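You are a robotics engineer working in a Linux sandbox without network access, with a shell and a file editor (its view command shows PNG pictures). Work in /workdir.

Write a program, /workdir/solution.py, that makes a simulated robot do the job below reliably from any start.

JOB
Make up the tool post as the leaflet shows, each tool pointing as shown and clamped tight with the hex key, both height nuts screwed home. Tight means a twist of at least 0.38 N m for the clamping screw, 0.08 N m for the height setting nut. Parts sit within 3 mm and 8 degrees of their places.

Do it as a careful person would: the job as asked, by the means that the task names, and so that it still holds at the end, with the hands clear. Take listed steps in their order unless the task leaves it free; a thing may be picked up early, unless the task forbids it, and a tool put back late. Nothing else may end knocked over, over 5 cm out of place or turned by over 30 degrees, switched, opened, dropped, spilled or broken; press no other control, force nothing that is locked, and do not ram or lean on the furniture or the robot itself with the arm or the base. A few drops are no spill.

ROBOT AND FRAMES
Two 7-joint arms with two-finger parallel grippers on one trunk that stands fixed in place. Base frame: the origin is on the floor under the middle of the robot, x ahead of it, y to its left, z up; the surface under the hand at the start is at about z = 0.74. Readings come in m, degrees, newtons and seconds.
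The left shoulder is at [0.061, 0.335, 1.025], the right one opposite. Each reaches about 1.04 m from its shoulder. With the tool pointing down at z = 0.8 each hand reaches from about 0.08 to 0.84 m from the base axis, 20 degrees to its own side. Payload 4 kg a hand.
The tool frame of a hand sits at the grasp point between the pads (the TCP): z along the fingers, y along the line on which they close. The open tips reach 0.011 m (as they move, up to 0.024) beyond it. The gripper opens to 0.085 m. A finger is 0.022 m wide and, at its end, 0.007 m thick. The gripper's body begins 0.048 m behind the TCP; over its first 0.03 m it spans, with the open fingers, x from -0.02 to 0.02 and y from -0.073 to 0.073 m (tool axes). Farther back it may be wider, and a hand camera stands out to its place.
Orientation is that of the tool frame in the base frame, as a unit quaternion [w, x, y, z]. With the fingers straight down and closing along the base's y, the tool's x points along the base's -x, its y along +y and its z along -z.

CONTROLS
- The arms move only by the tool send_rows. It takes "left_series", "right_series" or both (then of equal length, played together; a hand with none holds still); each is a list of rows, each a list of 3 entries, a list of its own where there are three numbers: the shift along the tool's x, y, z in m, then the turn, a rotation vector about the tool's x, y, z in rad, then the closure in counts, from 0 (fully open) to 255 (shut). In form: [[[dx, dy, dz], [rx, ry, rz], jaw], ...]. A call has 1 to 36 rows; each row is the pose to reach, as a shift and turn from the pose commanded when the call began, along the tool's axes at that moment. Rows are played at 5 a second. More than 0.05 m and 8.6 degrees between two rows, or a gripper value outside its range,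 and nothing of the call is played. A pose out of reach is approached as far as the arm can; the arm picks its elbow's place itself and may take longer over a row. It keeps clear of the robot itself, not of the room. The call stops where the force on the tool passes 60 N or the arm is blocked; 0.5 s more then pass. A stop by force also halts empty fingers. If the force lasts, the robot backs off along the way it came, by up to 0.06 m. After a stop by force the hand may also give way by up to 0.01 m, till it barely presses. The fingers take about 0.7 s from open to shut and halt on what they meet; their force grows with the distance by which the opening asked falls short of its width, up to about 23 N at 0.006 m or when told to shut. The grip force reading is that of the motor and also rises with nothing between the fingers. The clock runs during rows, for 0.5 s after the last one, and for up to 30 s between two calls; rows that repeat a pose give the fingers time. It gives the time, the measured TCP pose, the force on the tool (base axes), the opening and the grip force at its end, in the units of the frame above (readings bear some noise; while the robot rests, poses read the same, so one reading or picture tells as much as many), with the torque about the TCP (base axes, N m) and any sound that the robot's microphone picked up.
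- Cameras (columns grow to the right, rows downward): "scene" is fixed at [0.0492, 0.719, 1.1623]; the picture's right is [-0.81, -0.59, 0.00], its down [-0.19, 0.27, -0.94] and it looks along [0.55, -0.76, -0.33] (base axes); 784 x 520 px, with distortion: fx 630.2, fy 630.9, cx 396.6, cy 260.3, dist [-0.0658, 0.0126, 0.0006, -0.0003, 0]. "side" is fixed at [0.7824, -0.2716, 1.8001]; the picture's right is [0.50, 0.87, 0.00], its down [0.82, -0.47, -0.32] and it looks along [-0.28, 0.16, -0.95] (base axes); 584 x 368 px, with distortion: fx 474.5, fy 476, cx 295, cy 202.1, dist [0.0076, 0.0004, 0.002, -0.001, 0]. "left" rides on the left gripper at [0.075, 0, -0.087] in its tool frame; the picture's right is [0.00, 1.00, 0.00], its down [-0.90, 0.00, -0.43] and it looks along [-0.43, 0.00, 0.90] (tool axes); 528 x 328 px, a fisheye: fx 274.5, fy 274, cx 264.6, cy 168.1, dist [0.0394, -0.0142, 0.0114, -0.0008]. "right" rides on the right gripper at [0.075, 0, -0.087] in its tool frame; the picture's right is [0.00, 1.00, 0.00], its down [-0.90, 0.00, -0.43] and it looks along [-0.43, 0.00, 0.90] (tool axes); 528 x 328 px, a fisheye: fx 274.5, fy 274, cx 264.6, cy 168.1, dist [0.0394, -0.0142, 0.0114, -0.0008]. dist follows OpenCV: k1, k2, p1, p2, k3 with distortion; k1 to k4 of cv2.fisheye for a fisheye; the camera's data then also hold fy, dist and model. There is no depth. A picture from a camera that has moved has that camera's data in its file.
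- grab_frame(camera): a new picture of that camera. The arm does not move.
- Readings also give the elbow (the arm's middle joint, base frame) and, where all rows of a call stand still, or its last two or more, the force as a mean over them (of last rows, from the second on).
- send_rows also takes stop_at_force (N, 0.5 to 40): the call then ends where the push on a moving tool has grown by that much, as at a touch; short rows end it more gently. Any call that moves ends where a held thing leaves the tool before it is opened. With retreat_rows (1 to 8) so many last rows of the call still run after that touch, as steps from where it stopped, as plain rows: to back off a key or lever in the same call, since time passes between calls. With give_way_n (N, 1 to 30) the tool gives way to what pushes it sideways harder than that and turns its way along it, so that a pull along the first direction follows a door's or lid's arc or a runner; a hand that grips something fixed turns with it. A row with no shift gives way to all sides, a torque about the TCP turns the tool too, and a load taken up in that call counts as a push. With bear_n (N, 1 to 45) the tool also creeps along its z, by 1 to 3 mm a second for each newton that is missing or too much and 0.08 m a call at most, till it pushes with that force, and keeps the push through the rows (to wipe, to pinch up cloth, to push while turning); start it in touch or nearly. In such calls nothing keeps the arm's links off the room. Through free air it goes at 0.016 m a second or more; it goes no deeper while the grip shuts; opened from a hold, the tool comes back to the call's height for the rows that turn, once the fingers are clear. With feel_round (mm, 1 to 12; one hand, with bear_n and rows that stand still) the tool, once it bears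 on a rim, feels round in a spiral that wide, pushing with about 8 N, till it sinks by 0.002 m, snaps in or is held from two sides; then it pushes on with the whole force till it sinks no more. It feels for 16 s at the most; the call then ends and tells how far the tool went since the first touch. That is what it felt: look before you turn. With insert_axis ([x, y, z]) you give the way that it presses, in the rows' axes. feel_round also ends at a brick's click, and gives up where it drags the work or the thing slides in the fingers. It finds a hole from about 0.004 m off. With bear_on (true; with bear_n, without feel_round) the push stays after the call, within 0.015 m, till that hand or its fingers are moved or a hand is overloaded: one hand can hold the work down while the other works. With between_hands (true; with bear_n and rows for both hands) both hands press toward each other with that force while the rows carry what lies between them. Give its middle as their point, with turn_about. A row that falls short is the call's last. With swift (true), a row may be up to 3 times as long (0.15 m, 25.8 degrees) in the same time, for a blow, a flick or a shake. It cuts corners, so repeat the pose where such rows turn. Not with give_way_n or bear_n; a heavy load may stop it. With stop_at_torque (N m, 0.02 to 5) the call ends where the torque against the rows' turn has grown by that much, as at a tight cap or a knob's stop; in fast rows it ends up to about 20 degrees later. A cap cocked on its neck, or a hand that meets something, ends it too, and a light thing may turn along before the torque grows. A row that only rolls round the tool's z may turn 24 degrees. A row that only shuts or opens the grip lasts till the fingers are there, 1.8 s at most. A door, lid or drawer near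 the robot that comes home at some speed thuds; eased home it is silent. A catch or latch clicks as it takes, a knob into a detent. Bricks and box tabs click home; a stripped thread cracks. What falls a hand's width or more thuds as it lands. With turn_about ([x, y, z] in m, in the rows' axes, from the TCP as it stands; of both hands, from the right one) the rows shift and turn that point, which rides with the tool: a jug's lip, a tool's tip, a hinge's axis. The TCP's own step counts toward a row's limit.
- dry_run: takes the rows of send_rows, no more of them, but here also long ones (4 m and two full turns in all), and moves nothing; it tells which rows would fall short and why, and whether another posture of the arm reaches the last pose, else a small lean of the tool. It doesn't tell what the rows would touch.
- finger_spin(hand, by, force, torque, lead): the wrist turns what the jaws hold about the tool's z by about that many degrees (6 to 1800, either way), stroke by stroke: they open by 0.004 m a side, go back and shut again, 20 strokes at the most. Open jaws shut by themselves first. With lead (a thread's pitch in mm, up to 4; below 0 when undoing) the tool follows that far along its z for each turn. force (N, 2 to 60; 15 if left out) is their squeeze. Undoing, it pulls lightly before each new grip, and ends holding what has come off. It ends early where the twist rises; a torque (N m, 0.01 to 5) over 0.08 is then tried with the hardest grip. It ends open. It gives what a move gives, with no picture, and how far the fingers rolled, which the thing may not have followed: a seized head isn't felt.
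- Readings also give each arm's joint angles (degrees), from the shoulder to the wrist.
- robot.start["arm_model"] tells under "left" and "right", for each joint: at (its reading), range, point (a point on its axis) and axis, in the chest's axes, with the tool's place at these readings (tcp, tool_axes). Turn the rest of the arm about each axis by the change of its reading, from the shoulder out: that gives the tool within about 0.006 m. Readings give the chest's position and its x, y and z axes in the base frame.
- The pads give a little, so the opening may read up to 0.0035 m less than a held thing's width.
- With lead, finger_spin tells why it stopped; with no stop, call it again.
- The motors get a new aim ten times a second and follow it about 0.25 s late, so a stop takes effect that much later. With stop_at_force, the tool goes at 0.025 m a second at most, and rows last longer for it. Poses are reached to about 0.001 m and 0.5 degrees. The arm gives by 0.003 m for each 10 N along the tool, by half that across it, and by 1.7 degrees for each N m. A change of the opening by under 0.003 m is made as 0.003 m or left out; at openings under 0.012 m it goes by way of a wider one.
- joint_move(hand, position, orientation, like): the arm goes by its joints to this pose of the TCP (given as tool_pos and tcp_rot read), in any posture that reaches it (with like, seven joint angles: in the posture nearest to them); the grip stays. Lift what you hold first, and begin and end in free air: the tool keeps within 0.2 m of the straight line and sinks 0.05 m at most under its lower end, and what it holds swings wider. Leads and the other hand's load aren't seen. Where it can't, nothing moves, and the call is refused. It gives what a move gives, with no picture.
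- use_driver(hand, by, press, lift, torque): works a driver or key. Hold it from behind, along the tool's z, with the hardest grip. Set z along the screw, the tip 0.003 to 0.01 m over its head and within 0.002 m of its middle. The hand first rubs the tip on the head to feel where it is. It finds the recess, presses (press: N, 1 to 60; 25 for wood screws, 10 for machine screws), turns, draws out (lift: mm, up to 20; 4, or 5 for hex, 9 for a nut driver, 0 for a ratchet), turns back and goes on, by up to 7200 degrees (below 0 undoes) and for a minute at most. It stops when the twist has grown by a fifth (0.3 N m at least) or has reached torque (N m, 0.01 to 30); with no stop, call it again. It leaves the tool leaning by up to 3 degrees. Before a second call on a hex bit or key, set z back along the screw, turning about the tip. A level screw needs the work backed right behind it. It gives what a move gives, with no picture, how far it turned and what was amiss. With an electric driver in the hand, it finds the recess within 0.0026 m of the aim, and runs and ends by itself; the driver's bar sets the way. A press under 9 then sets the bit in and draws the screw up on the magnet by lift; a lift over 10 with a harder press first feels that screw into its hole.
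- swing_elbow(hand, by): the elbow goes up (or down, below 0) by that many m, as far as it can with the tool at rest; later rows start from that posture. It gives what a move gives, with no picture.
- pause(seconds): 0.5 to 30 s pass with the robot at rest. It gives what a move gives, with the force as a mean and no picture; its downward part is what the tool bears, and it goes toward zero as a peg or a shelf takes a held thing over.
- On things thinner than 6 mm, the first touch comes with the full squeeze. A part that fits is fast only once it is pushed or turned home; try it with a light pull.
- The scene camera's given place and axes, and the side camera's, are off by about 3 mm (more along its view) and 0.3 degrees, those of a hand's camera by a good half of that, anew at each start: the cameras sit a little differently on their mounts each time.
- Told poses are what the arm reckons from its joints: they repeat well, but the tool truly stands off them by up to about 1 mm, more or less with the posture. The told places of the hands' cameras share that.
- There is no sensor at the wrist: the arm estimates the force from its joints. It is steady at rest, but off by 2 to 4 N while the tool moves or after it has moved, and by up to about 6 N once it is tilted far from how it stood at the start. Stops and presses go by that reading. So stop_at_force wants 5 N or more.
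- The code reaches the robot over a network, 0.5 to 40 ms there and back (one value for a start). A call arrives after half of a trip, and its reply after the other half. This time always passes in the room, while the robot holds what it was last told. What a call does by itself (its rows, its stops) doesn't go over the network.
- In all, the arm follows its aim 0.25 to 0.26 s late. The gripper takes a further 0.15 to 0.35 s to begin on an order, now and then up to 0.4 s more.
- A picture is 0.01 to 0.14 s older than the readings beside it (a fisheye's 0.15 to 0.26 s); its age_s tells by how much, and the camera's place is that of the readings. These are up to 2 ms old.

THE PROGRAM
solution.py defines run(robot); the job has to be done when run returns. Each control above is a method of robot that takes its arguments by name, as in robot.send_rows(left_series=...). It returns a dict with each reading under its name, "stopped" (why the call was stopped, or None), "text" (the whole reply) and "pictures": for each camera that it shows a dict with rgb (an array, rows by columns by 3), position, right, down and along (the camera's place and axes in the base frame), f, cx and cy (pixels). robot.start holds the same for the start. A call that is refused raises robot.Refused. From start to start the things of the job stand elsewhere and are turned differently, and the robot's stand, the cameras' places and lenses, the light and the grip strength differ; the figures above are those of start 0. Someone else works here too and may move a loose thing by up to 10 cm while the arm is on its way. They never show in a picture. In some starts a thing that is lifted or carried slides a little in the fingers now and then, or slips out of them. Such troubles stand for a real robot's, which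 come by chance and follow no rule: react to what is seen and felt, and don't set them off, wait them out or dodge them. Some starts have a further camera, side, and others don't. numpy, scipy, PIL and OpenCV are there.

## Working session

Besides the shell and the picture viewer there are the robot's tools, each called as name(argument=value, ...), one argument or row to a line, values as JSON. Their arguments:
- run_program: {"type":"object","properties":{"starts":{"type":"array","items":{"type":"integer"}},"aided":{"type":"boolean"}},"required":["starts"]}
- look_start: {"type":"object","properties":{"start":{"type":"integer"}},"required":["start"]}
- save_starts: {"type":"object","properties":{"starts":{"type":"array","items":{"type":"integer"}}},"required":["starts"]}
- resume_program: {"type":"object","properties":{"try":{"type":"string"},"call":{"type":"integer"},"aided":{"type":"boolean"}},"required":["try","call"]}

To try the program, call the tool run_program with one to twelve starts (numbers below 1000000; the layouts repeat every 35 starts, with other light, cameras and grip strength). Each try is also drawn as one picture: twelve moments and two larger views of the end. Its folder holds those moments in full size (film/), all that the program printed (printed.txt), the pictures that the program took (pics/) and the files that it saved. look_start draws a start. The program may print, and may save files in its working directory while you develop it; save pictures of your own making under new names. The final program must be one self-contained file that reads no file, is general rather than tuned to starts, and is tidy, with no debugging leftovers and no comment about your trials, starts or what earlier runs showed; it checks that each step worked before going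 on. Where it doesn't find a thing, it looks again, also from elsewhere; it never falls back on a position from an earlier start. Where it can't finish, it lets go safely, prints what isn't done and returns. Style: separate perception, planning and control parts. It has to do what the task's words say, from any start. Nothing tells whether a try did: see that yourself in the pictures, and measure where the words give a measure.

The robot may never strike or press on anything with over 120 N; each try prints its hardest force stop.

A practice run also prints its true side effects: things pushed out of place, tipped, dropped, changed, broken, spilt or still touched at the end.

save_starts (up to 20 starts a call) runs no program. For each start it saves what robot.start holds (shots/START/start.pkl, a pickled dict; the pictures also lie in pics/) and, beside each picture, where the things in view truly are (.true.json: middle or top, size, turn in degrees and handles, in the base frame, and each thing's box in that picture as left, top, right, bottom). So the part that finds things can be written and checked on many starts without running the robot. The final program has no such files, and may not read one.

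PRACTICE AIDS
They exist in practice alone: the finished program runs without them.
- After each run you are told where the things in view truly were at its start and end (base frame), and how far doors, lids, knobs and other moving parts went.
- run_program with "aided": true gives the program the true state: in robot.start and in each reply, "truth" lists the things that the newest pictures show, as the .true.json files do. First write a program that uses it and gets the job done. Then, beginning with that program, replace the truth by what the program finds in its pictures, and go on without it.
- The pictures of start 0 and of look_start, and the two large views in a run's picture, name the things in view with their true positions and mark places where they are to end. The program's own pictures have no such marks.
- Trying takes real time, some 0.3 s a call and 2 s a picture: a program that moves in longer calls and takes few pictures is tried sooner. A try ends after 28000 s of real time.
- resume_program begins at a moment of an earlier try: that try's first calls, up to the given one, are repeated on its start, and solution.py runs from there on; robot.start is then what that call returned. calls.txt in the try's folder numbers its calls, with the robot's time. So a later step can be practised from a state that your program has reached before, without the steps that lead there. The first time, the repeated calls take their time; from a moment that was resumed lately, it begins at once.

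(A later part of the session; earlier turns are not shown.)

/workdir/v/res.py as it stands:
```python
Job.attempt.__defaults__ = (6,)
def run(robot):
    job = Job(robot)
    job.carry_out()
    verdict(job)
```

View /workdir/v/a.png

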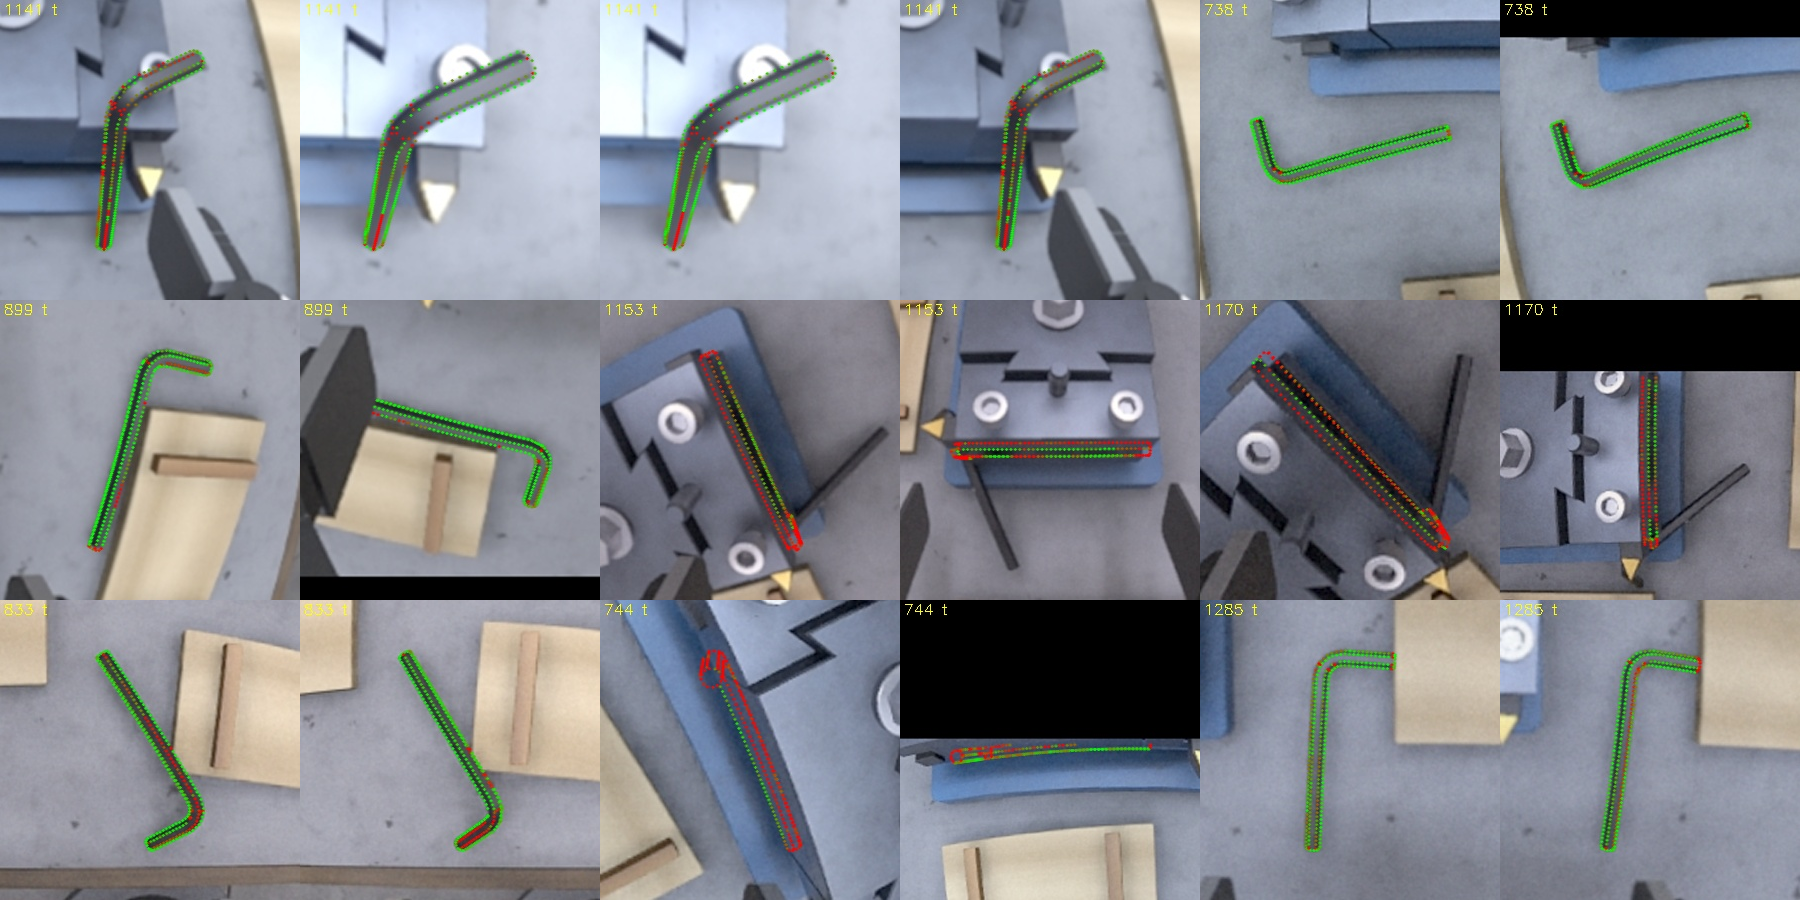

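```bash
cd /workdir && wc -l src/* && cat build.sh f.sh fi.sh && cat src/32_key.py
```

```text
   101 src/00_head.py
   143 src/10_solids.py
   107 src/12_shapes.py
   249 src/20_view.py
    23 src/25_coarse.py
   175 src/27_relief.py
   356 src/30_parts.py
    65 src/32_key.py
   111 src/35_world.py
    72 src/40_reach.py
   112 src/42_terrain.py
    76 src/44_grasps.py
   206 src/46_plan.py
   166 src/60_arm.py
   200 src/70_crew.py
   186 src/72_handling.py
   347 src/80_fitting.py
   171 src/84_key.py
    97 src/86_shove.py
    72 src/90_job.py
    80 src/base0.py
    50 src/cam.py
  3165 total
#!/bin/bash
# usage: build.sh dev [exp files]  -> development solution.py ; build.sh -> final
cd /workdir
if [ -n "$1" ]; then shift; cat src/[0-9]*.py devhooks.py "$@" > solution.py
else cat src/[0-9]*.py | grep -v -E '^\s*note\(|# dev$' > solution.py; fi
python3 -m py_compile solution.py && wc -l solution.py
#!/bin/bash
# usage: f.sh [tries] -> dev build of the whole job
cd /workdir; printf 'Job.attempt.__defaults__ = (%s,)\ndef run(robot):\n    job = Job(robot)\n    job.carry_out()\n    verdict(job)\n' "${1:-4}" > v/res.py; ./build.sh dev v/res.py
#!/bin/bash
cd /workdir; ./f.sh ${1:-6} >/dev/null; ./build.sh dev inject.py v/res.py


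class DarkLines:
    """A grid in space that tells where the views agree on a dark line as thin as the key."""

    CELL = 2.5 * MM

    def __init__(self, views, others, low, high):
        self.low = low
        points = np.stack(np.meshgrid(*map(np.arange, low, high, [self.CELL] * 3), indexing='ij'), -1)
        darks = [self._darkness(view, points) for view in views]
        likely = sum(darks) > 1.2
        spots, seen = points[likely], []
        for view in views:
            seen.append(view.contains(view.project(spots)) & ~view.hidden(spots, others))
        worth = sum(dark[likely] * clear for dark, clear in zip(darks, seen)) / (sum(seen) + 0.7)
        for body in others:
            near = np.linalg.norm(spots - body.middle, axis=1) < body.shape.radius + 0.002
            worth[near] *= body.depth(spots[near]) > 0.0012
        self.worth = np.zeros(likely.shape, np.float32)
        self.worth[likely] = worth
        self.peaks = spots[np.argsort(-worth)[:800]]

    @staticmethod
    def _darkness(view, points):
        size = int(0.02 * view.focal[0] / np.linalg.norm(view.eye - points.mean((0, 1, 2)))) | 1
        disc = cv2.getStructuringElement(cv2.MORPH_ELLIPSE, (size, size))
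        lines = np.clip(cv2.morphologyEx(view.tint[..., 0], cv2.MORPH_BLACKHAT, disc) / 0.6, 0, 1)
        pixels = view.project(points).reshape(len(points), -1, 2)
        return (view.sample(cv2.GaussianBlur(lines, (0, 0), size / 16), pixels) * view.contains(pixels)).reshape(points.shape[:3])

    def at(self, points):
        return ndimage.map_coordinates(self.worth, np.moveaxis((points - self.low) / self.CELL, -1, 0), order=1)

    def bars(self, length, count):
        """The darkest straight stretches of a length, well apart: the middle and the direction of each."""
        pairs = self.peaks[np.random.default_rng(0).integers(len(self.peaks), size=(6000, 2))]
        pairs = pairs[abs(np.linalg.norm(pairs[:, 1] - pairs[:, 0], axis=1) - 0.6 * length) < 0.4 * length]
        ways = unit(pairs[:, 1] - pairs[:, 0])
        lines = pairs.mean(1)[:, None] + np.linspace(-length, length, 61)[:, None] * ways[:, None]
        scores = ndimage.uniform_filter1d(self.at(lines), 30, mode='constant')
        middles, scores = lines[np.arange(len(lines)), scores.argmax(1)], scores.max(1)
        while count and scores.any():
            k, count = scores.argmax(), count - 1
            yield middles[k], ways[k]
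            scores[(np.linalg.norm(np.cross(middles - middles[k], ways[k]), axis=1) < 0.005) & (abs(ways @ ways[k]) > 0.98)] = 0


def find_key(views, others, bench, near):
    """The key, however it lies or leans about a point; None if the views do not show it."""
    lines = DarkLines(views, others, np.r_[near[:2] - 0.16, bench], np.r_[near[:2] + 0.16, bench + 0.13])
    fits = []
    for middle, way in lines.bars(0.084, 6) if len(lines.peaks) else ():
        for sign in BOTH:
            poses = [pose(middle, frame(sign * way, [3, 5, 7])) @ pose(-slide * MM * Z, rot(Z, roll))
                     for slide in range(12, 75, 3) for roll in range(0, 360, 10)]
            scores = lines.at(np.array([apply(T, KEY_LINE) for T in poses])).mean(1)
            fits.append((scores.max(), Part(KEYS, poses[scores.argmax()])))
    keys = [key for _, key in sorted(fits, key=lambda fit: -fit[0])[:5]]
    for key in keys:
        key.views = best_views(views, key, 5, others)
        locate(key, key.views, others, bench)
    note('key fits', [(round(s, 2), round(k.match, 2), round(k.evidence)) for s, k in sorted(fits, key=lambda fit: -fit[0])[:5]])
    keys = [key for key in keys if key.match > KEYS.seen and borne(key, others, bench, 0.004)]
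    return max(keys, key=lambda key: key.match, default=None)
```

```bash
cd /workdir && cat src/70_crew.py
```

```text
class Scout:
    """Both arms and what they know: moving about freely, and looking for things."""

    def __init__(self, robot):
        readings = dict(robot.start)
        self.robot, self.arms = robot, [Arm(robot, side, readings) for side in ('left', 'right')]
        self.world, self.searches = World(BENCH), 0

    def other(self, arm):
        return self.arms[arm is self.arms[0]]

    def arm_near(self, point):
        return self.arms[bool(point[1] < 0)]

    def terrain(self, but=()):
        return Terrain(self.world.obstacles([*but, *(arm.held for arm in self.arms)]), BENCH, self.world.front)

    def park(self, arm):
        """Take a hand aside, and turn its arm over if the shoulder is bent the awkward way."""
        if np.abs(arm.T - arm.stand).max() > 0.02:
            arm.travel(arm.stand, self.terrain())
        joints = arm.reading('joint angles')
        if joints[1] < -3 or abs(joints[0]) > 120:
            arm.untangle()

    def go(self, arm, goal, width=None):
        """Bring one hand to a pose, with the other out of its way."""
        self.park(self.other(arm))
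        arm.travel(goal, self.terrain(), width)

    def view_from(self, arm, choices):
        """A picture from the easiest of some poses, given with their costs; None if none is within reach."""
        width = None if arm.held else 0.08
        terrain, load = self.terrain(), load_of(arm, width)
        costs = arm.reach.strain([T for T, _ in choices]) + [cost for _, cost in choices]
        for k in np.argsort(costs)[:np.isfinite(costs).sum()]:
            T = choices[k][0]
            if terrain.gap(apply(T, load), 12) > 0.015 and plan_route(arm, T, terrain, width):
                self.go(arm, T, width)
                return arm.look()
        return None

    def close_views(self, arm, target, count, distance=0.17, facing=None):
        """Pictures of one spot from places well apart; with `facing`, from that side of it."""
        poses = [(camera_pose(target, azimuth, dip, distance + more), abs(dip - 68) / 60 + 25 * more)
                 for azimuth in range(0, 360, 20) for dip in (45, 55, 65, 75, 90, 105, 120) for more in (0, 0.025, 0.06)]
        if facing is not None:
            poses = [(T, cost + 6 * max(0.0, 0.6 + (T @ CAMERA)[:3, 2] @ facing)) for T, cost in poses]
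        views = []
        for _ in range(count):
            turns = abs(arm.reach.posture([T for T, _ in poses])[2] - arm.roll) / 400
            repeats = [sum(3 * max(0, 1 - np.linalg.norm((T @ CAMERA)[:3, 3] - view.eye) / 0.09) for view in views)
                       for T, _ in poses]
            view = self.view_from(arm, [(T, cost + turn + repeat) for (T, cost), turn, repeat in zip(poses, turns, repeats)])
            views += [view] if view else []
        return views

    def overhead_views(self, arm, spots, height):
        views = [self.view_from(arm, [(camera_pose([x, y, BENCH], azimuth, dip, height), abs(dip - 90) / 30 + (azimuth != 180))
                                      for azimuth in (180, 90, 270, 0) for dip in (60, 75, 90, 100, 110, 120)])
                 for x, y in spots]
        return [view for view in views if view]

    def sweep(self, arm, middle, height=0.28):
        """Pictures from above of the arm's half of the bench."""
        ys = [middle[1] + arm.sign * (0.065 + 0.13 * k) for k in range(4)]
        return self.overhead_views(arm, [(middle[0] - 0.15 + 0.03 * (-1) ** k, y) for k, y in enumerate(ys[::-1])]
                                   + [(middle[0] + 0.05 - 0.03 * (-1) ** k, y) for k, y in enumerate(ys)], height)

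    def survey(self):
        """Find the block, the cameras' true seats, the fixtures and the loose parts."""
        world = self.world = World(BENCH)
        for arm in self.arms:
            self.park(arm)
        pictures = [View(picture) for picture in self.robot.start['pictures'].values()]
        middle = spot_block(pictures, BENCH)
        if middle is None:
            middle = spot_block([view for arm in self.arms for view in self.overhead_views(
                arm, [(x, arm.sign * 0.1) for x in (0.5, 0.62)], 0.42)], BENCH)
        if middle is None:
            raise Trouble('the block is not to be seen')
        middle += 0.012 * X
        world.block, world.leaflet = Body(BLOCK, pose(middle)), Body(LEAFLET, pose(middle + 0.1 * X))
        views, rounds = [], []
        for arm in self.arms:
            arm.mount = np.eye(4)
            views += self.sweep(arm, middle)
            rounds.append([self.view_from(arm, [
                (camera_pose(middle + 0.06 * Z, azimuth + aside, dip, 0.2), abs(aside) / 100 + abs(dip - 70) / 100)
                for dip in (65, 75, 85, 95, 105) for aside in (0, -20, 20)]) for azimuth in (70, 140, 220, 290)])
        if not world.find_block(views, middle):
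            raise Trouble('the block is not to be seen')
        for arm, round_ in zip(self.arms, rounds):
            own = [view for view in views if view.arm is arm]
            arm.mount = calibrate(world.block, [view for view in round_ if view] + best_views(own, world.block, 2))
            for view in own:
                view.T = view.told @ arm.mount
        world.home = world.block.T
        world.find_fixtures(views)
        world.parts = world.find_parts(world.lacking(), views, *world.bounds())
        for key in (part for part in world.parts if part.kind is KEYS):
            world.note_key_home(key)
        note('survey', {k.name: n for k, n in world.lacking().items() if n}, len(world.fixtures), world.block.T[:3, 3] / MM)

    def loose(self):
        return [part for part in self.world.parts if not part.seat and all(arm.held is not part for arm in self.arms)]

    def look_over(self, views, low, high):
        """Between two corners, forget the loose parts that the views do not show, and look for all that are lacking."""
        world = self.world
        for body in world.fixtures:
            if between(body.middle, low, high):
                world.follow_fixture(body, views)
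        for part in self.loose():
            others = world.bodies([part])
            if between(part.middle, low, high) and agreement(part, best_views(views, part, 4, others), others)[0] < 0.8 * part.kind.seen:
                note('gone', part.kind.name, part.middle / MM)
                world.parts.remove(part)
        found = world.find_parts(world.lacking(), views, low, high)
        world.parts += found
        note('found', [(p.kind.name, p.middle / MM, round(p.match, 2)) for p in found], {k.name: n for k, n in world.lacking().items() if n})

    def search_near(self, point, radius):
        arm = self.arm_near(point)
        spots = [(point + radius / 2 * level(a))[:2] for a in (45, 135, 225, 315)]
        views = self.overhead_views(arm, spots, 0.16 + radius / 2)
        views += self.close_views(arm, np.r_[point[:2], BENCH], 2, 0.16 + radius / 2)
        self.look_over(views, point - radius, point + radius)

    def search_block(self):
        """Look for lacking parts on top of the block, from other places each time."""
        self.searches += 1
        world, middle = self.world, self.world.block.T[:3, 3]
        spots = [(middle + 0.075 * level(137 * self.searches + 72 * k) - 0.015 * X)[:2] for k in range(5)]
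        found = world.find_parts_on_block(world.lacking(), self.overhead_views(self.arm_near(middle), spots, 0.27))
        world.parts += found
        note('found on block', [(p.kind.name, p.middle / MM, round(p.match, 2)) for p in found])

    def search_all(self):
        """Look over the whole bench again, each time from other places."""
        self.searches += 1
        middle = self.world.home[:3, 3] + 0.04 * level(137 * self.searches)
        self.look_over([view for arm in self.arms for view in self.sweep(arm, middle, 0.23)], *self.world.bounds())

    def look_for(self, part, everywhere):
        """Look for a missing part about its last place. A fitted one that is nowhere else is to be checked again."""
        world = self.world
        known = [p for p in world.parts if p is not part]
        world.parts = list(known)

        def finds():
            return [p for p in self.loose() if p.kind is part.kind and p not in known]

        try:
            self.search_near(part.middle, 0.13)
            if not finds() and not part.seat and np.linalg.norm((part.middle - world.block.middle)[:2]) < 0.16:
                self.search_block()
            if everywhere and not finds():
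                self.search_all()
            for found in finds():
                if np.linalg.norm(found.middle - part.middle) < 0.008:
                    found.failures = part.failures
                if part.seat:
                    self.inspect(self.arm_near(found.middle), found)
        finally:
            if part.seat and not any(found.views for found in finds()):
                world.parts = [p for p in world.parts if p not in finds()] + [part]

    def inspect(self, arm, part):
        """Fit a part to close views; a tool whose insert does not show in them is looked at from both sides too."""
        views, others = self.close_views(arm, part.middle, 2), self.world.bodies([part])
        before = part.middle    # dev
        locate(part, views, others, BENCH)
        if part.kind is TOOLS and part.match > TOOLS.seen and insert_shows(part, views, others) < 0.7:
            across = unit(np.cross(part.T[:3, 0], Z))
            views += [view for sign in BOTH for view in self.close_views(arm, part.middle, 1, facing=sign * across)]
            settle_tool(part, views, others)
            refine(part, views, others, BENCH)
        note('inspect', part.kind.name, (part.middle - before) / MM, part.match, view=views[0], bodies=[part])
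        if part.match < part.kind.seen:
            raise Missing(part)
        part.views = views

    def sight(self, view):
        """Take the block's place afresh from a picture by the hand that is to work on it."""
        before = self.world.block.T    # dev
        found = self.world.track_block(view)
        note('block', (self.world.block.T - before)[:3, 3] / MM, self.world.block.match, view=view, bodies=[self.world.block, *self.world.parts])
        if not found:
            self.find_block_again(self.world.block.T[:3, 3])
            raise Trouble('the block was not where it had been')

    def find_block_again(self, point):
        arm = self.arm_near(point)
        views = self.overhead_views(arm, [(point + [x, y, 0])[:2] for x in (-0.09, 0) for y in (-0.06, 0.06)], 0.3)
        point = spot_block(views, BENCH)
        if point is None or not self.world.find_block(views, point):
            raise Trouble('the block is not to be seen')
```

```bash
cd /workdir && cat src/00_head.py src/10_solids.py src/12_shapes.py
```

```text
"""Make up the quick-change tool post as its leaflet shows.

Sections: geometry, shapes of the things, perception, planning, control, and the job itself.
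Lengths are in metres (the shape tables in millimetres), angles in degrees, poses are 4 x 4 matrices.
"""
import collections
import functools
import itertools
import math

import cv2
import numpy as np
from scipy import ndimage
from scipy.sparse import csgraph
from scipy.spatial import ConvexHull, cKDTree
from scipy.spatial.transform import Rotation

# ======================================================================================================
# Geometry
# ======================================================================================================

MM = 0.001
BENCH = 0.74
X, Y, Z = np.eye(3)


def unit(v):
    v = np.asarray(v, float)
    return v / (np.linalg.norm(v, axis=-1, keepdims=True) + 1e-12)


def spin(vector):
    """Rotation matrix of a rotation vector in radians."""
    return cv2.Rodrigues(np.array(vector, float))[0]


def rotvec(matrix):
    return Rotation.from_matrix(matrix).as_rotvec()


def rot(axis, degrees):
    return spin(unit(axis) * math.radians(degrees))


def swing(a, b):
    """Rotation vector of the shortest turn from direction a to direction b."""
    c = np.cross(a, b)
    return unit(c) * math.atan2(np.linalg.norm(c), np.dot(a, b))


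def angle(a, b):
    return math.degrees(math.acos(np.clip(unit(a) @ unit(b), -1, 1)))


def wrap(degrees):
    return (degrees + 180) % 360 - 180


def pose(position=(0, 0, 0), rotation=np.eye(3)):
    T = np.eye(4)
    T[:3, :3], T[:3, 3] = rotation, position
    return T


def inverse(T):
    return pose(-T[:3, :3].T @ T[:3, 3], T[:3, :3].T)


def apply(T, points):
    return np.asarray(points, float) @ T[:3, :3].T + T[:3, 3]


def shifted(T, shift):
    return pose(T[:3, 3] + shift, T[:3, :3])


def turned(T, rotation, about):
    """The pose T after a turn about a fixed point."""
    return pose(about + rotation @ (T[:3, 3] - about), rotation @ T[:3, :3])


def frame(z, y):
    """Rotation with the given z axis and a y axis as near to y as can be."""
    z = unit(z)
    x = unit(np.cross(y, z))
    return np.c_[x, np.cross(z, x), z]


def between(point, low, high):
    """Whether a point lies between two corners, as seen from above."""
    return (low[:2] < point[:2]).all() and (point[:2] < high[:2]).all()


def heading(v):
    return math.degrees(math.atan2(v[1], v[0]))


def level(degrees):
    return rot(Z, degrees) @ X


# ======================================================================================================
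# Shapes
# ======================================================================================================

class Solid:
    """A convex piece, given by its corners in millimetres."""

    def __init__(self, corners):
        self.corners = np.array(corners, float) * MM
        self.hull = ConvexHull(self.corners)
        _, first = np.unique(np.round(self.hull.equations, 5) + 0.0, axis=0, return_index=True)
        self.planes = self.hull.equations[first]

    def depth(self, points):
        """Signed distance, positive outside (a lower bound near the corners)."""
        return (points @ self.planes[:, :3].T + self.planes[:, 3]).max(-1)

    def edges(self, step):
        """Points on the edges, with their tangents."""
        points, tangents = [], []
        for i, corners in enumerate(self.hull.simplices):
            for k, j in enumerate(self.hull.neighbors[i]):
                if j > i and self.hull.equations[i, :3] @ self.hull.equations[j, :3] < 0.999:
                    a, b = self.corners[np.delete(corners, k)]
                    n = max(1, round(np.linalg.norm(b - a) / step))
                    points.append(a + np.outer((np.arange(n) + 0.5) / n, b - a))
                    tangents.append(np.tile(unit(b - a), (n, 1)))
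        return np.vstack(points), np.vstack(tangents)

    def skin(self, step):
        """Points spread over the surface."""
        points = []
        for a, b, c in self.corners[self.hull.simplices]:
            n = math.ceil(max(np.linalg.norm(b - a), np.linalg.norm(c - a), np.linalg.norm(c - b)) / step * 1.5)
            i, j = np.nonzero(np.add.outer(np.arange(n + 1), np.arange(n + 1)) <= n)
            points.append(a + np.outer(i / n, b - a) + np.outer(j / n, c - a))
        return np.vstack([self.corners, thin(np.vstack(points), step)])


class Round(Solid):
    """An upright cylinder."""

    def __init__(self, diameter, z0, z1, x=0.0, y=0.0):
        super().__init__([(*p, z) for p in polygon(16, diameter, x, y) for z in (z0, z1)])
        self.middle, self.radius, self.ends = np.array([x, y, 0]) * MM, diameter / 2 * MM, (z0 * MM, z1 * MM)

    def depth(self, points):
        radial = np.linalg.norm(points[..., :2] - self.middle[:2], axis=-1) - self.radius
        return np.maximum(radial, np.maximum(self.ends[0] - points[..., 2], points[..., 2] - self.ends[1]))

    def edges(self, step):
        n = max(12, round(2 * math.pi * self.radius / step))
        out = np.array([level(360 * k / n) for k in range(n)])
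        return (np.vstack([self.middle + out * self.radius + z * Z for z in self.ends]),
                np.tile(np.cross(Z, out), (2, 1)))

    def outline(self, eye, step):
        """Points on the two lines where the wall turns away from the eye."""
        to_eye = (eye - self.middle)[:2]
        reach = np.linalg.norm(to_eye)
        if reach < 1.5 * self.radius:
            return np.zeros((0, 3))
        n = max(1, round((self.ends[1] - self.ends[0]) / step))
        heights = self.ends[0] + (np.arange(n) + 0.5) / n * (self.ends[1] - self.ends[0])
        a = math.atan2(to_eye[1], to_eye[0]) + np.array([[-1], [1]]) * math.acos(self.radius / reach)
        return self.middle + np.stack(np.broadcast_arrays(self.radius * np.cos(a), self.radius * np.sin(a), heights),
                                      -1).reshape(-1, 3)


def thin(points, step):
    return points[np.unique(np.floor(points / step + 0.37).astype(int), axis=0, return_index=True)[1]]


def polygon(n, diameter, x=0.0, y=0.0):
    return [(x + diameter / 2 * math.cos(2 * math.pi * k / n), y + diameter / 2 * math.sin(2 * math.pi * k / n))
            for k in range(n)]


def prism(outline, z0, z1):
    return Solid([(x, y, z) for x, y in outline for z in (z0, z1)])


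def box(x0, x1, y0, y1, z0, z1):
    return Solid(list(itertools.product((x0, x1), (y0, y1), (z0, z1))))


def hexagon(across_flats, z0, z1):
    return prism(polygon(6, across_flats / math.cos(math.pi / 6)), z0, z1)


class Shape:
    """A thing made of convex pieces, less some holes, with the edges that a camera may see of it."""

    def __init__(self, name, solids, holes=(), step=1.5, skin_step=3.0, middle=None):
        self.name, self.solids, self.holes, self.step = name, solids, holes, step * MM
        self.planes = np.zeros((len(solids), max(len(s.planes) for s in solids), 4))
        for i, s in enumerate(solids):
            self.planes[i] = np.resize(s.planes, self.planes.shape[1:])
        self.corners = np.vstack([s.corners for s in solids])
        self.middle = (self.corners.min(0) + self.corners.max(0)) / 2 if middle is None else np.array(middle) * MM
        self.radius = np.linalg.norm(self.corners - self.middle, axis=1).max()
        points, tangents = (np.vstack(v) for v in zip(*[s.edges(self.step) for s in [*solids, *holes]]))
        keep = np.flatnonzero(self._creased(points, tangents))
        keep = keep[np.unique(np.round(points[keep] / (0.6 * self.step)), axis=0, return_index=True)[1]]
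        self.edge_points, self.edge_tangents = points[keep], tangents[keep]
        skin = np.vstack([s.skin(skin_step * MM) for s in solids])
        self.skin = skin[self.depth(skin) > -0.4 * MM]
        self.bulk = np.vstack([self.skin, *[(s.corners + 3 * s.corners.mean(0)) / 4 for s in solids]])

    def _creased(self, points, tangents):
        """Which points lie on a real edge, and not on the seam between two pieces."""
        u = unit(np.cross(tangents, [0.31, 0.53, 0.79]))
        a = np.linspace(0, 2 * math.pi, 24, endpoint=False)[:, None, None]
        ring = points + 0.3 * MM * (np.cos(a) * u + np.sin(a) * np.cross(tangents, u))
        filled = self.depth(ring) < 0
        for hole in self.holes:
            filled &= hole.depth(ring) > 0
        share = filled.mean(0)
        return (share > 0.05) & (share < 0.95) & (abs(share - 0.5) > 0.07)

    def depth(self, points):
        return np.min([s.depth(points) for s in self.solids], 0)

    def hides(self, points, eye):
        """Which points this shape hides from the eye (all in the shape's frame)."""
        normals, offsets = self.planes[..., :3].astype(np.float32), self.planes[..., 3:].astype(np.float32)
        points = (points + 0.4 * MM * unit(eye - points)).astype(np.float32)
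        slope = normals @ (eye.astype(np.float32) - points).T
        slope[slope == 0] = 1e-12
        t = -(normals @ points.T + offsets) / slope
        enter = (t * (slope < 0)).max(1).clip(0)
        leave = np.where(slope > 0, t, np.float32(1)).min(1).clip(None, 1)
        return (enter < leave).any(0)

    def edges(self, eye):
        """The edge points and their tangents that the eye sees (all in the shape's frame)."""
        walls = [s.outline(eye, self.step) for s in self.solids if isinstance(s, Round)]
        points = np.vstack([self.edge_points, *walls])
        tangents = np.vstack([self.edge_tangents, np.tile(Z, (len(points) - len(self.edge_points), 1))])
        seen = ~self.hides(points, eye)
        return points[seen], tangents[seen]


BOTH = (1, -1)
BLOCK_TOP, HOLDER_HEIGHT, BOARD_TOP = 76, 37.5, 9

# The block: x runs along the tools, the dovetails are at +y and -y, z = 0 is the bench.
BLOCK = Shape('block', [
    prism([(a * x, b * y) for a in BOTH for b in BOTH for x, y in ((60, 80), (55, 85))], 0, 14),
    box(-37.7, 37.7, -69.8, 69.8, 14, 30), box(-41.9, 41.9, -41.9, 41.9, 30, BLOCK_TOP), hexagon(14.8, BLOCK_TOP, 83),
    *[prism([(-16.4, s * 41.9), (16.4, s * 41.9), (22.5, s * 50.9), (-22.5, s * 50.9)], 30, BLOCK_TOP) for s in BOTH]],
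    [*[Round(15, 56, BLOCK_TOP, 0, s * 21) for s in BOTH],
     *[box(-8.3, 8.3, s * 30, s * 50.9, 45.7, 62.3) for s in BOTH]], step=3, skin_step=4)

# The holder: the groove is at -x, the slot for the tool at +x.
STUD_X, HOLE_X, HOLE_Y, SLOT_FLOOR = -4, 8.5, 26, 8.7
HOLDER = Shape('holder', [
    box(-8.4, 0, -42, 42, 0, HOLDER_HEIGHT), box(0, 17.5, -42, 42, 0, SLOT_FLOOR),
    box(0, 17.5, -42, 42, 23.7, HOLDER_HEIGHT), Round(7.3, HOLDER_HEIGHT, 55, STUD_X),
    *[prism([(-17.5, s * 17.6), (-8.4, s * 23.5), (-8.4, s * 42), (-17.5, s * 42)], 0, HOLDER_HEIGHT) for s in BOTH]],
    [Round(8.5, 30, HOLDER_HEIGHT, HOLE_X, s * HOLE_Y) for s in BOTH], step=2)

# The tool: its point is at +x, with the gold insert on top.
TOOL = Shape('tool', [box(-54, 43.7, -5.9, 5.9, 0, 12), prism([(43.7, -5.9), (43.7, 5.9), (52.5, 0)], 0, 12),
                      prism([(43.7, -4.9), (43.7, 4.9), (54, 0)], 12, 13)], step=2, middle=(0, 0, 6))
TOOL_ENDS = Shape('ends', TOOL.solids, [box(-51.5, 36, -9, 9, -3, 16)], step=1.2, middle=(0, 0, 6))    # outside its holder
TOOL_TIPS = Shape('tips', TOOL.solids, [box(-50, 41, -9, 9, -3, 16)], step=1.2, middle=(0, 0, 6))
INSERT = np.array([(x, side * 0.45 * (54 - x), 13) for x in (45.5, 47.5, 49.5, 51.5) for side in (0, 1, -1)]) * MM
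PLUNGER = Shape('plunger', [box(-9.9, 9.9, -7.9, 7.9, 0, 15.9)])
PLUNGER_FACE = np.array([(-9.9, y, z) for y in (-3, 0, 3) for z in (5, 8, 11)]) * MM
SPINDLE = Shape('spindle', [Round(13.9, 0.4, 28), Round(21.4, 28, 31.6), hexagon(13.9, 31.6, 43.7)])
SPINDLE_TOP = Shape('top', [hexagon(13.9, 43.5, 43.7)], step=0.8)
SCREW = Shape('screw', [Round(7, 0.3, 20), Round(12.7, 20, 28)], [Round(6.6, 24, 28)], step=1.2)
SCREW_TOP = Shape('top', [Round(12.9, 27.9, 28)], step=0.8)
NUT = Shape('nut', [Round(29.5, 0, 4), Round(15.3, 4, 19.2), Round(21.8, 19.2, 31)], [Round(9.4, 0, 31)])


def hex_bar(*stations):
    """Pieces of a hexagonal bar that lies in the x-z plane, through stations (x, z, its direction there)."""
    rings = [[(x - r * math.sin(math.radians(a)), y, z + r * math.cos(math.radians(a))) for r, y in polygon(6, 6.9)]
             for x, z, a in stations]
    return [Solid(a + b) for a, b in zip(rings, rings[1:])]


# The hex key: the long arm runs up z from its tip, the short arm along +x.
KEY = Shape('key', hex_bar((0, 0, 90), (0, 82.3, 90), (1.3, 87, 60), (4.7, 90.4, 30), (9.4, 91.7, 0), (32.7, 91.7, 0)),
            step=2, skin_step=2.5, middle=(0, 0, 55))
KEY_LINE = np.array([*[(0, 0, z) for z in range(3, 84, 4)], (1.3, 0, 87), (4.7, 0, 90.4),
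                     *[(x, 0, 91.7) for x in range(9, 32, 2)]]) * MM
REST = Shape('rest', [box(-65, 65, -35, 35, 0, 8), *[box(x - 4, x + 4, -30, 30, 8, 16) for x in (-42.3, 42.3)]],
             step=3, skin_step=4)

SOCKETS = ((-50, 24, 39, 15), (5, 16.5, 31, 8.4), (55, 16.5, 31, 8.4))    # y, diameter, top, bore
SOCKET_X, SOCKET_FLOOR = -25, 11


def board_shape(side):
    cradles = [box(x - 4, x + 4, side * (20 + y0), side * (20 + y1), z0, z1) for x in (30, 90)
               for y0, y1, z0, z1 in ((-11.3, 11.3, BOARD_TOP, 16), (-11.3, -6.5, 16, 19.5), (6.5, 11.3, 16, 19.5))]
    return Shape('board', [box(-115, 115, -85, 85, 0, BOARD_TOP), *cradles,
                           *[Round(d, BOARD_TOP, top, SOCKET_X, side * y) for y, d, top, _ in SOCKETS]],
                 [Round(bore, BOARD_TOP, top, SOCKET_X, side * y) for y, _, top, bore in SOCKETS], step=3, skin_step=4)


BOARDS = {side: board_shape(side) for side in BOTH}
SLABS = (REST, *BOARDS.values())

# The leaflet stands on its lower edge and leans back, towards +x.
LEAFLET_UP = rot(Y, 32) @ Z
LEAFLET = Shape('leaflet', [Solid([up * LEAFLET_UP + y * Y + back * X
                                   for up in (0, 305) for y in (-215, 215) for back in (0, 1.5)])], step=6, skin_step=8,
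                middle=(0, 0, 0))
LEAFLET_STAND = Shape('stand', [Solid([(x, y, z) for y in (-170, 170) for x, z in ((5, 0), (170, 0), (90, 130))])],
                      step=20, skin_step=8)


def tip_reach(width):
    """How far the finger tips stand beyond the TCP at an opening (both in millimetres)."""
    return math.sqrt(57.5 ** 2 - (width / 2 - 5.5) ** 2) - 33


def pad_solids(width):
    tip = tip_reach(width)
    return [box(-11, 11, s * width / 2, s * (width / 2 + 7), tip - 37.5, tip) for s in BOTH]


@functools.cache
def hand_shape(width):
    """The gripper, its camera and the wrist in the tool frame, at an opening in whole millimetres."""
    h, tip = width / 2, tip_reach(width)
    backs = [box(-8, 8, s * (h + 7), s * (h + 13), tip - 37.5, tip - 6) for s in BOTH]
    links = [Solid([(a * x, s * y, z) for a in BOTH for x, y, z in (
        (15, h, tip - 36), (15, h + 15, tip - 34), (15, h + 36, tip - 39), (19, 69 + h / 7, -62),
        (20, 69 + h / 7, -92), (20, 6, -62), (20, 6, -92))]) for s in BOTH]
    return Shape('hand', [*pad_solids(width), *backs, *links, box(-20, 20, -40, 40, -104, -46), Round(80, -150, -102),
                          box(-58, -30, -22, 22, -121, -82), box(36, 97, -16, 16, -126, -82),
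                          box(30, 82, -48, 48, -175, -142), Round(96, -350, -150)], step=50, skin_step=10)


@functools.cache
def finger_screen(width):
    """The fingers, a little enlarged, as they stand in their camera's way."""
    h, tip = width / 2, tip_reach(width)
    return Shape('fingers', [solid for s in BOTH for solid in (
        box(-12, 12, s * (h + 0.3), s * (h + 15), tip - 38, tip + 1),
        Solid([(a * x, s * y, z) for a in BOTH for x, y, z in (
            (16, h - 1, tip - 34), (16, h + 16, tip - 31), (17, h + 39, tip - 37), (21, 78, -62), (21, 5, -62))]))],
        step=50, skin_step=50)
```

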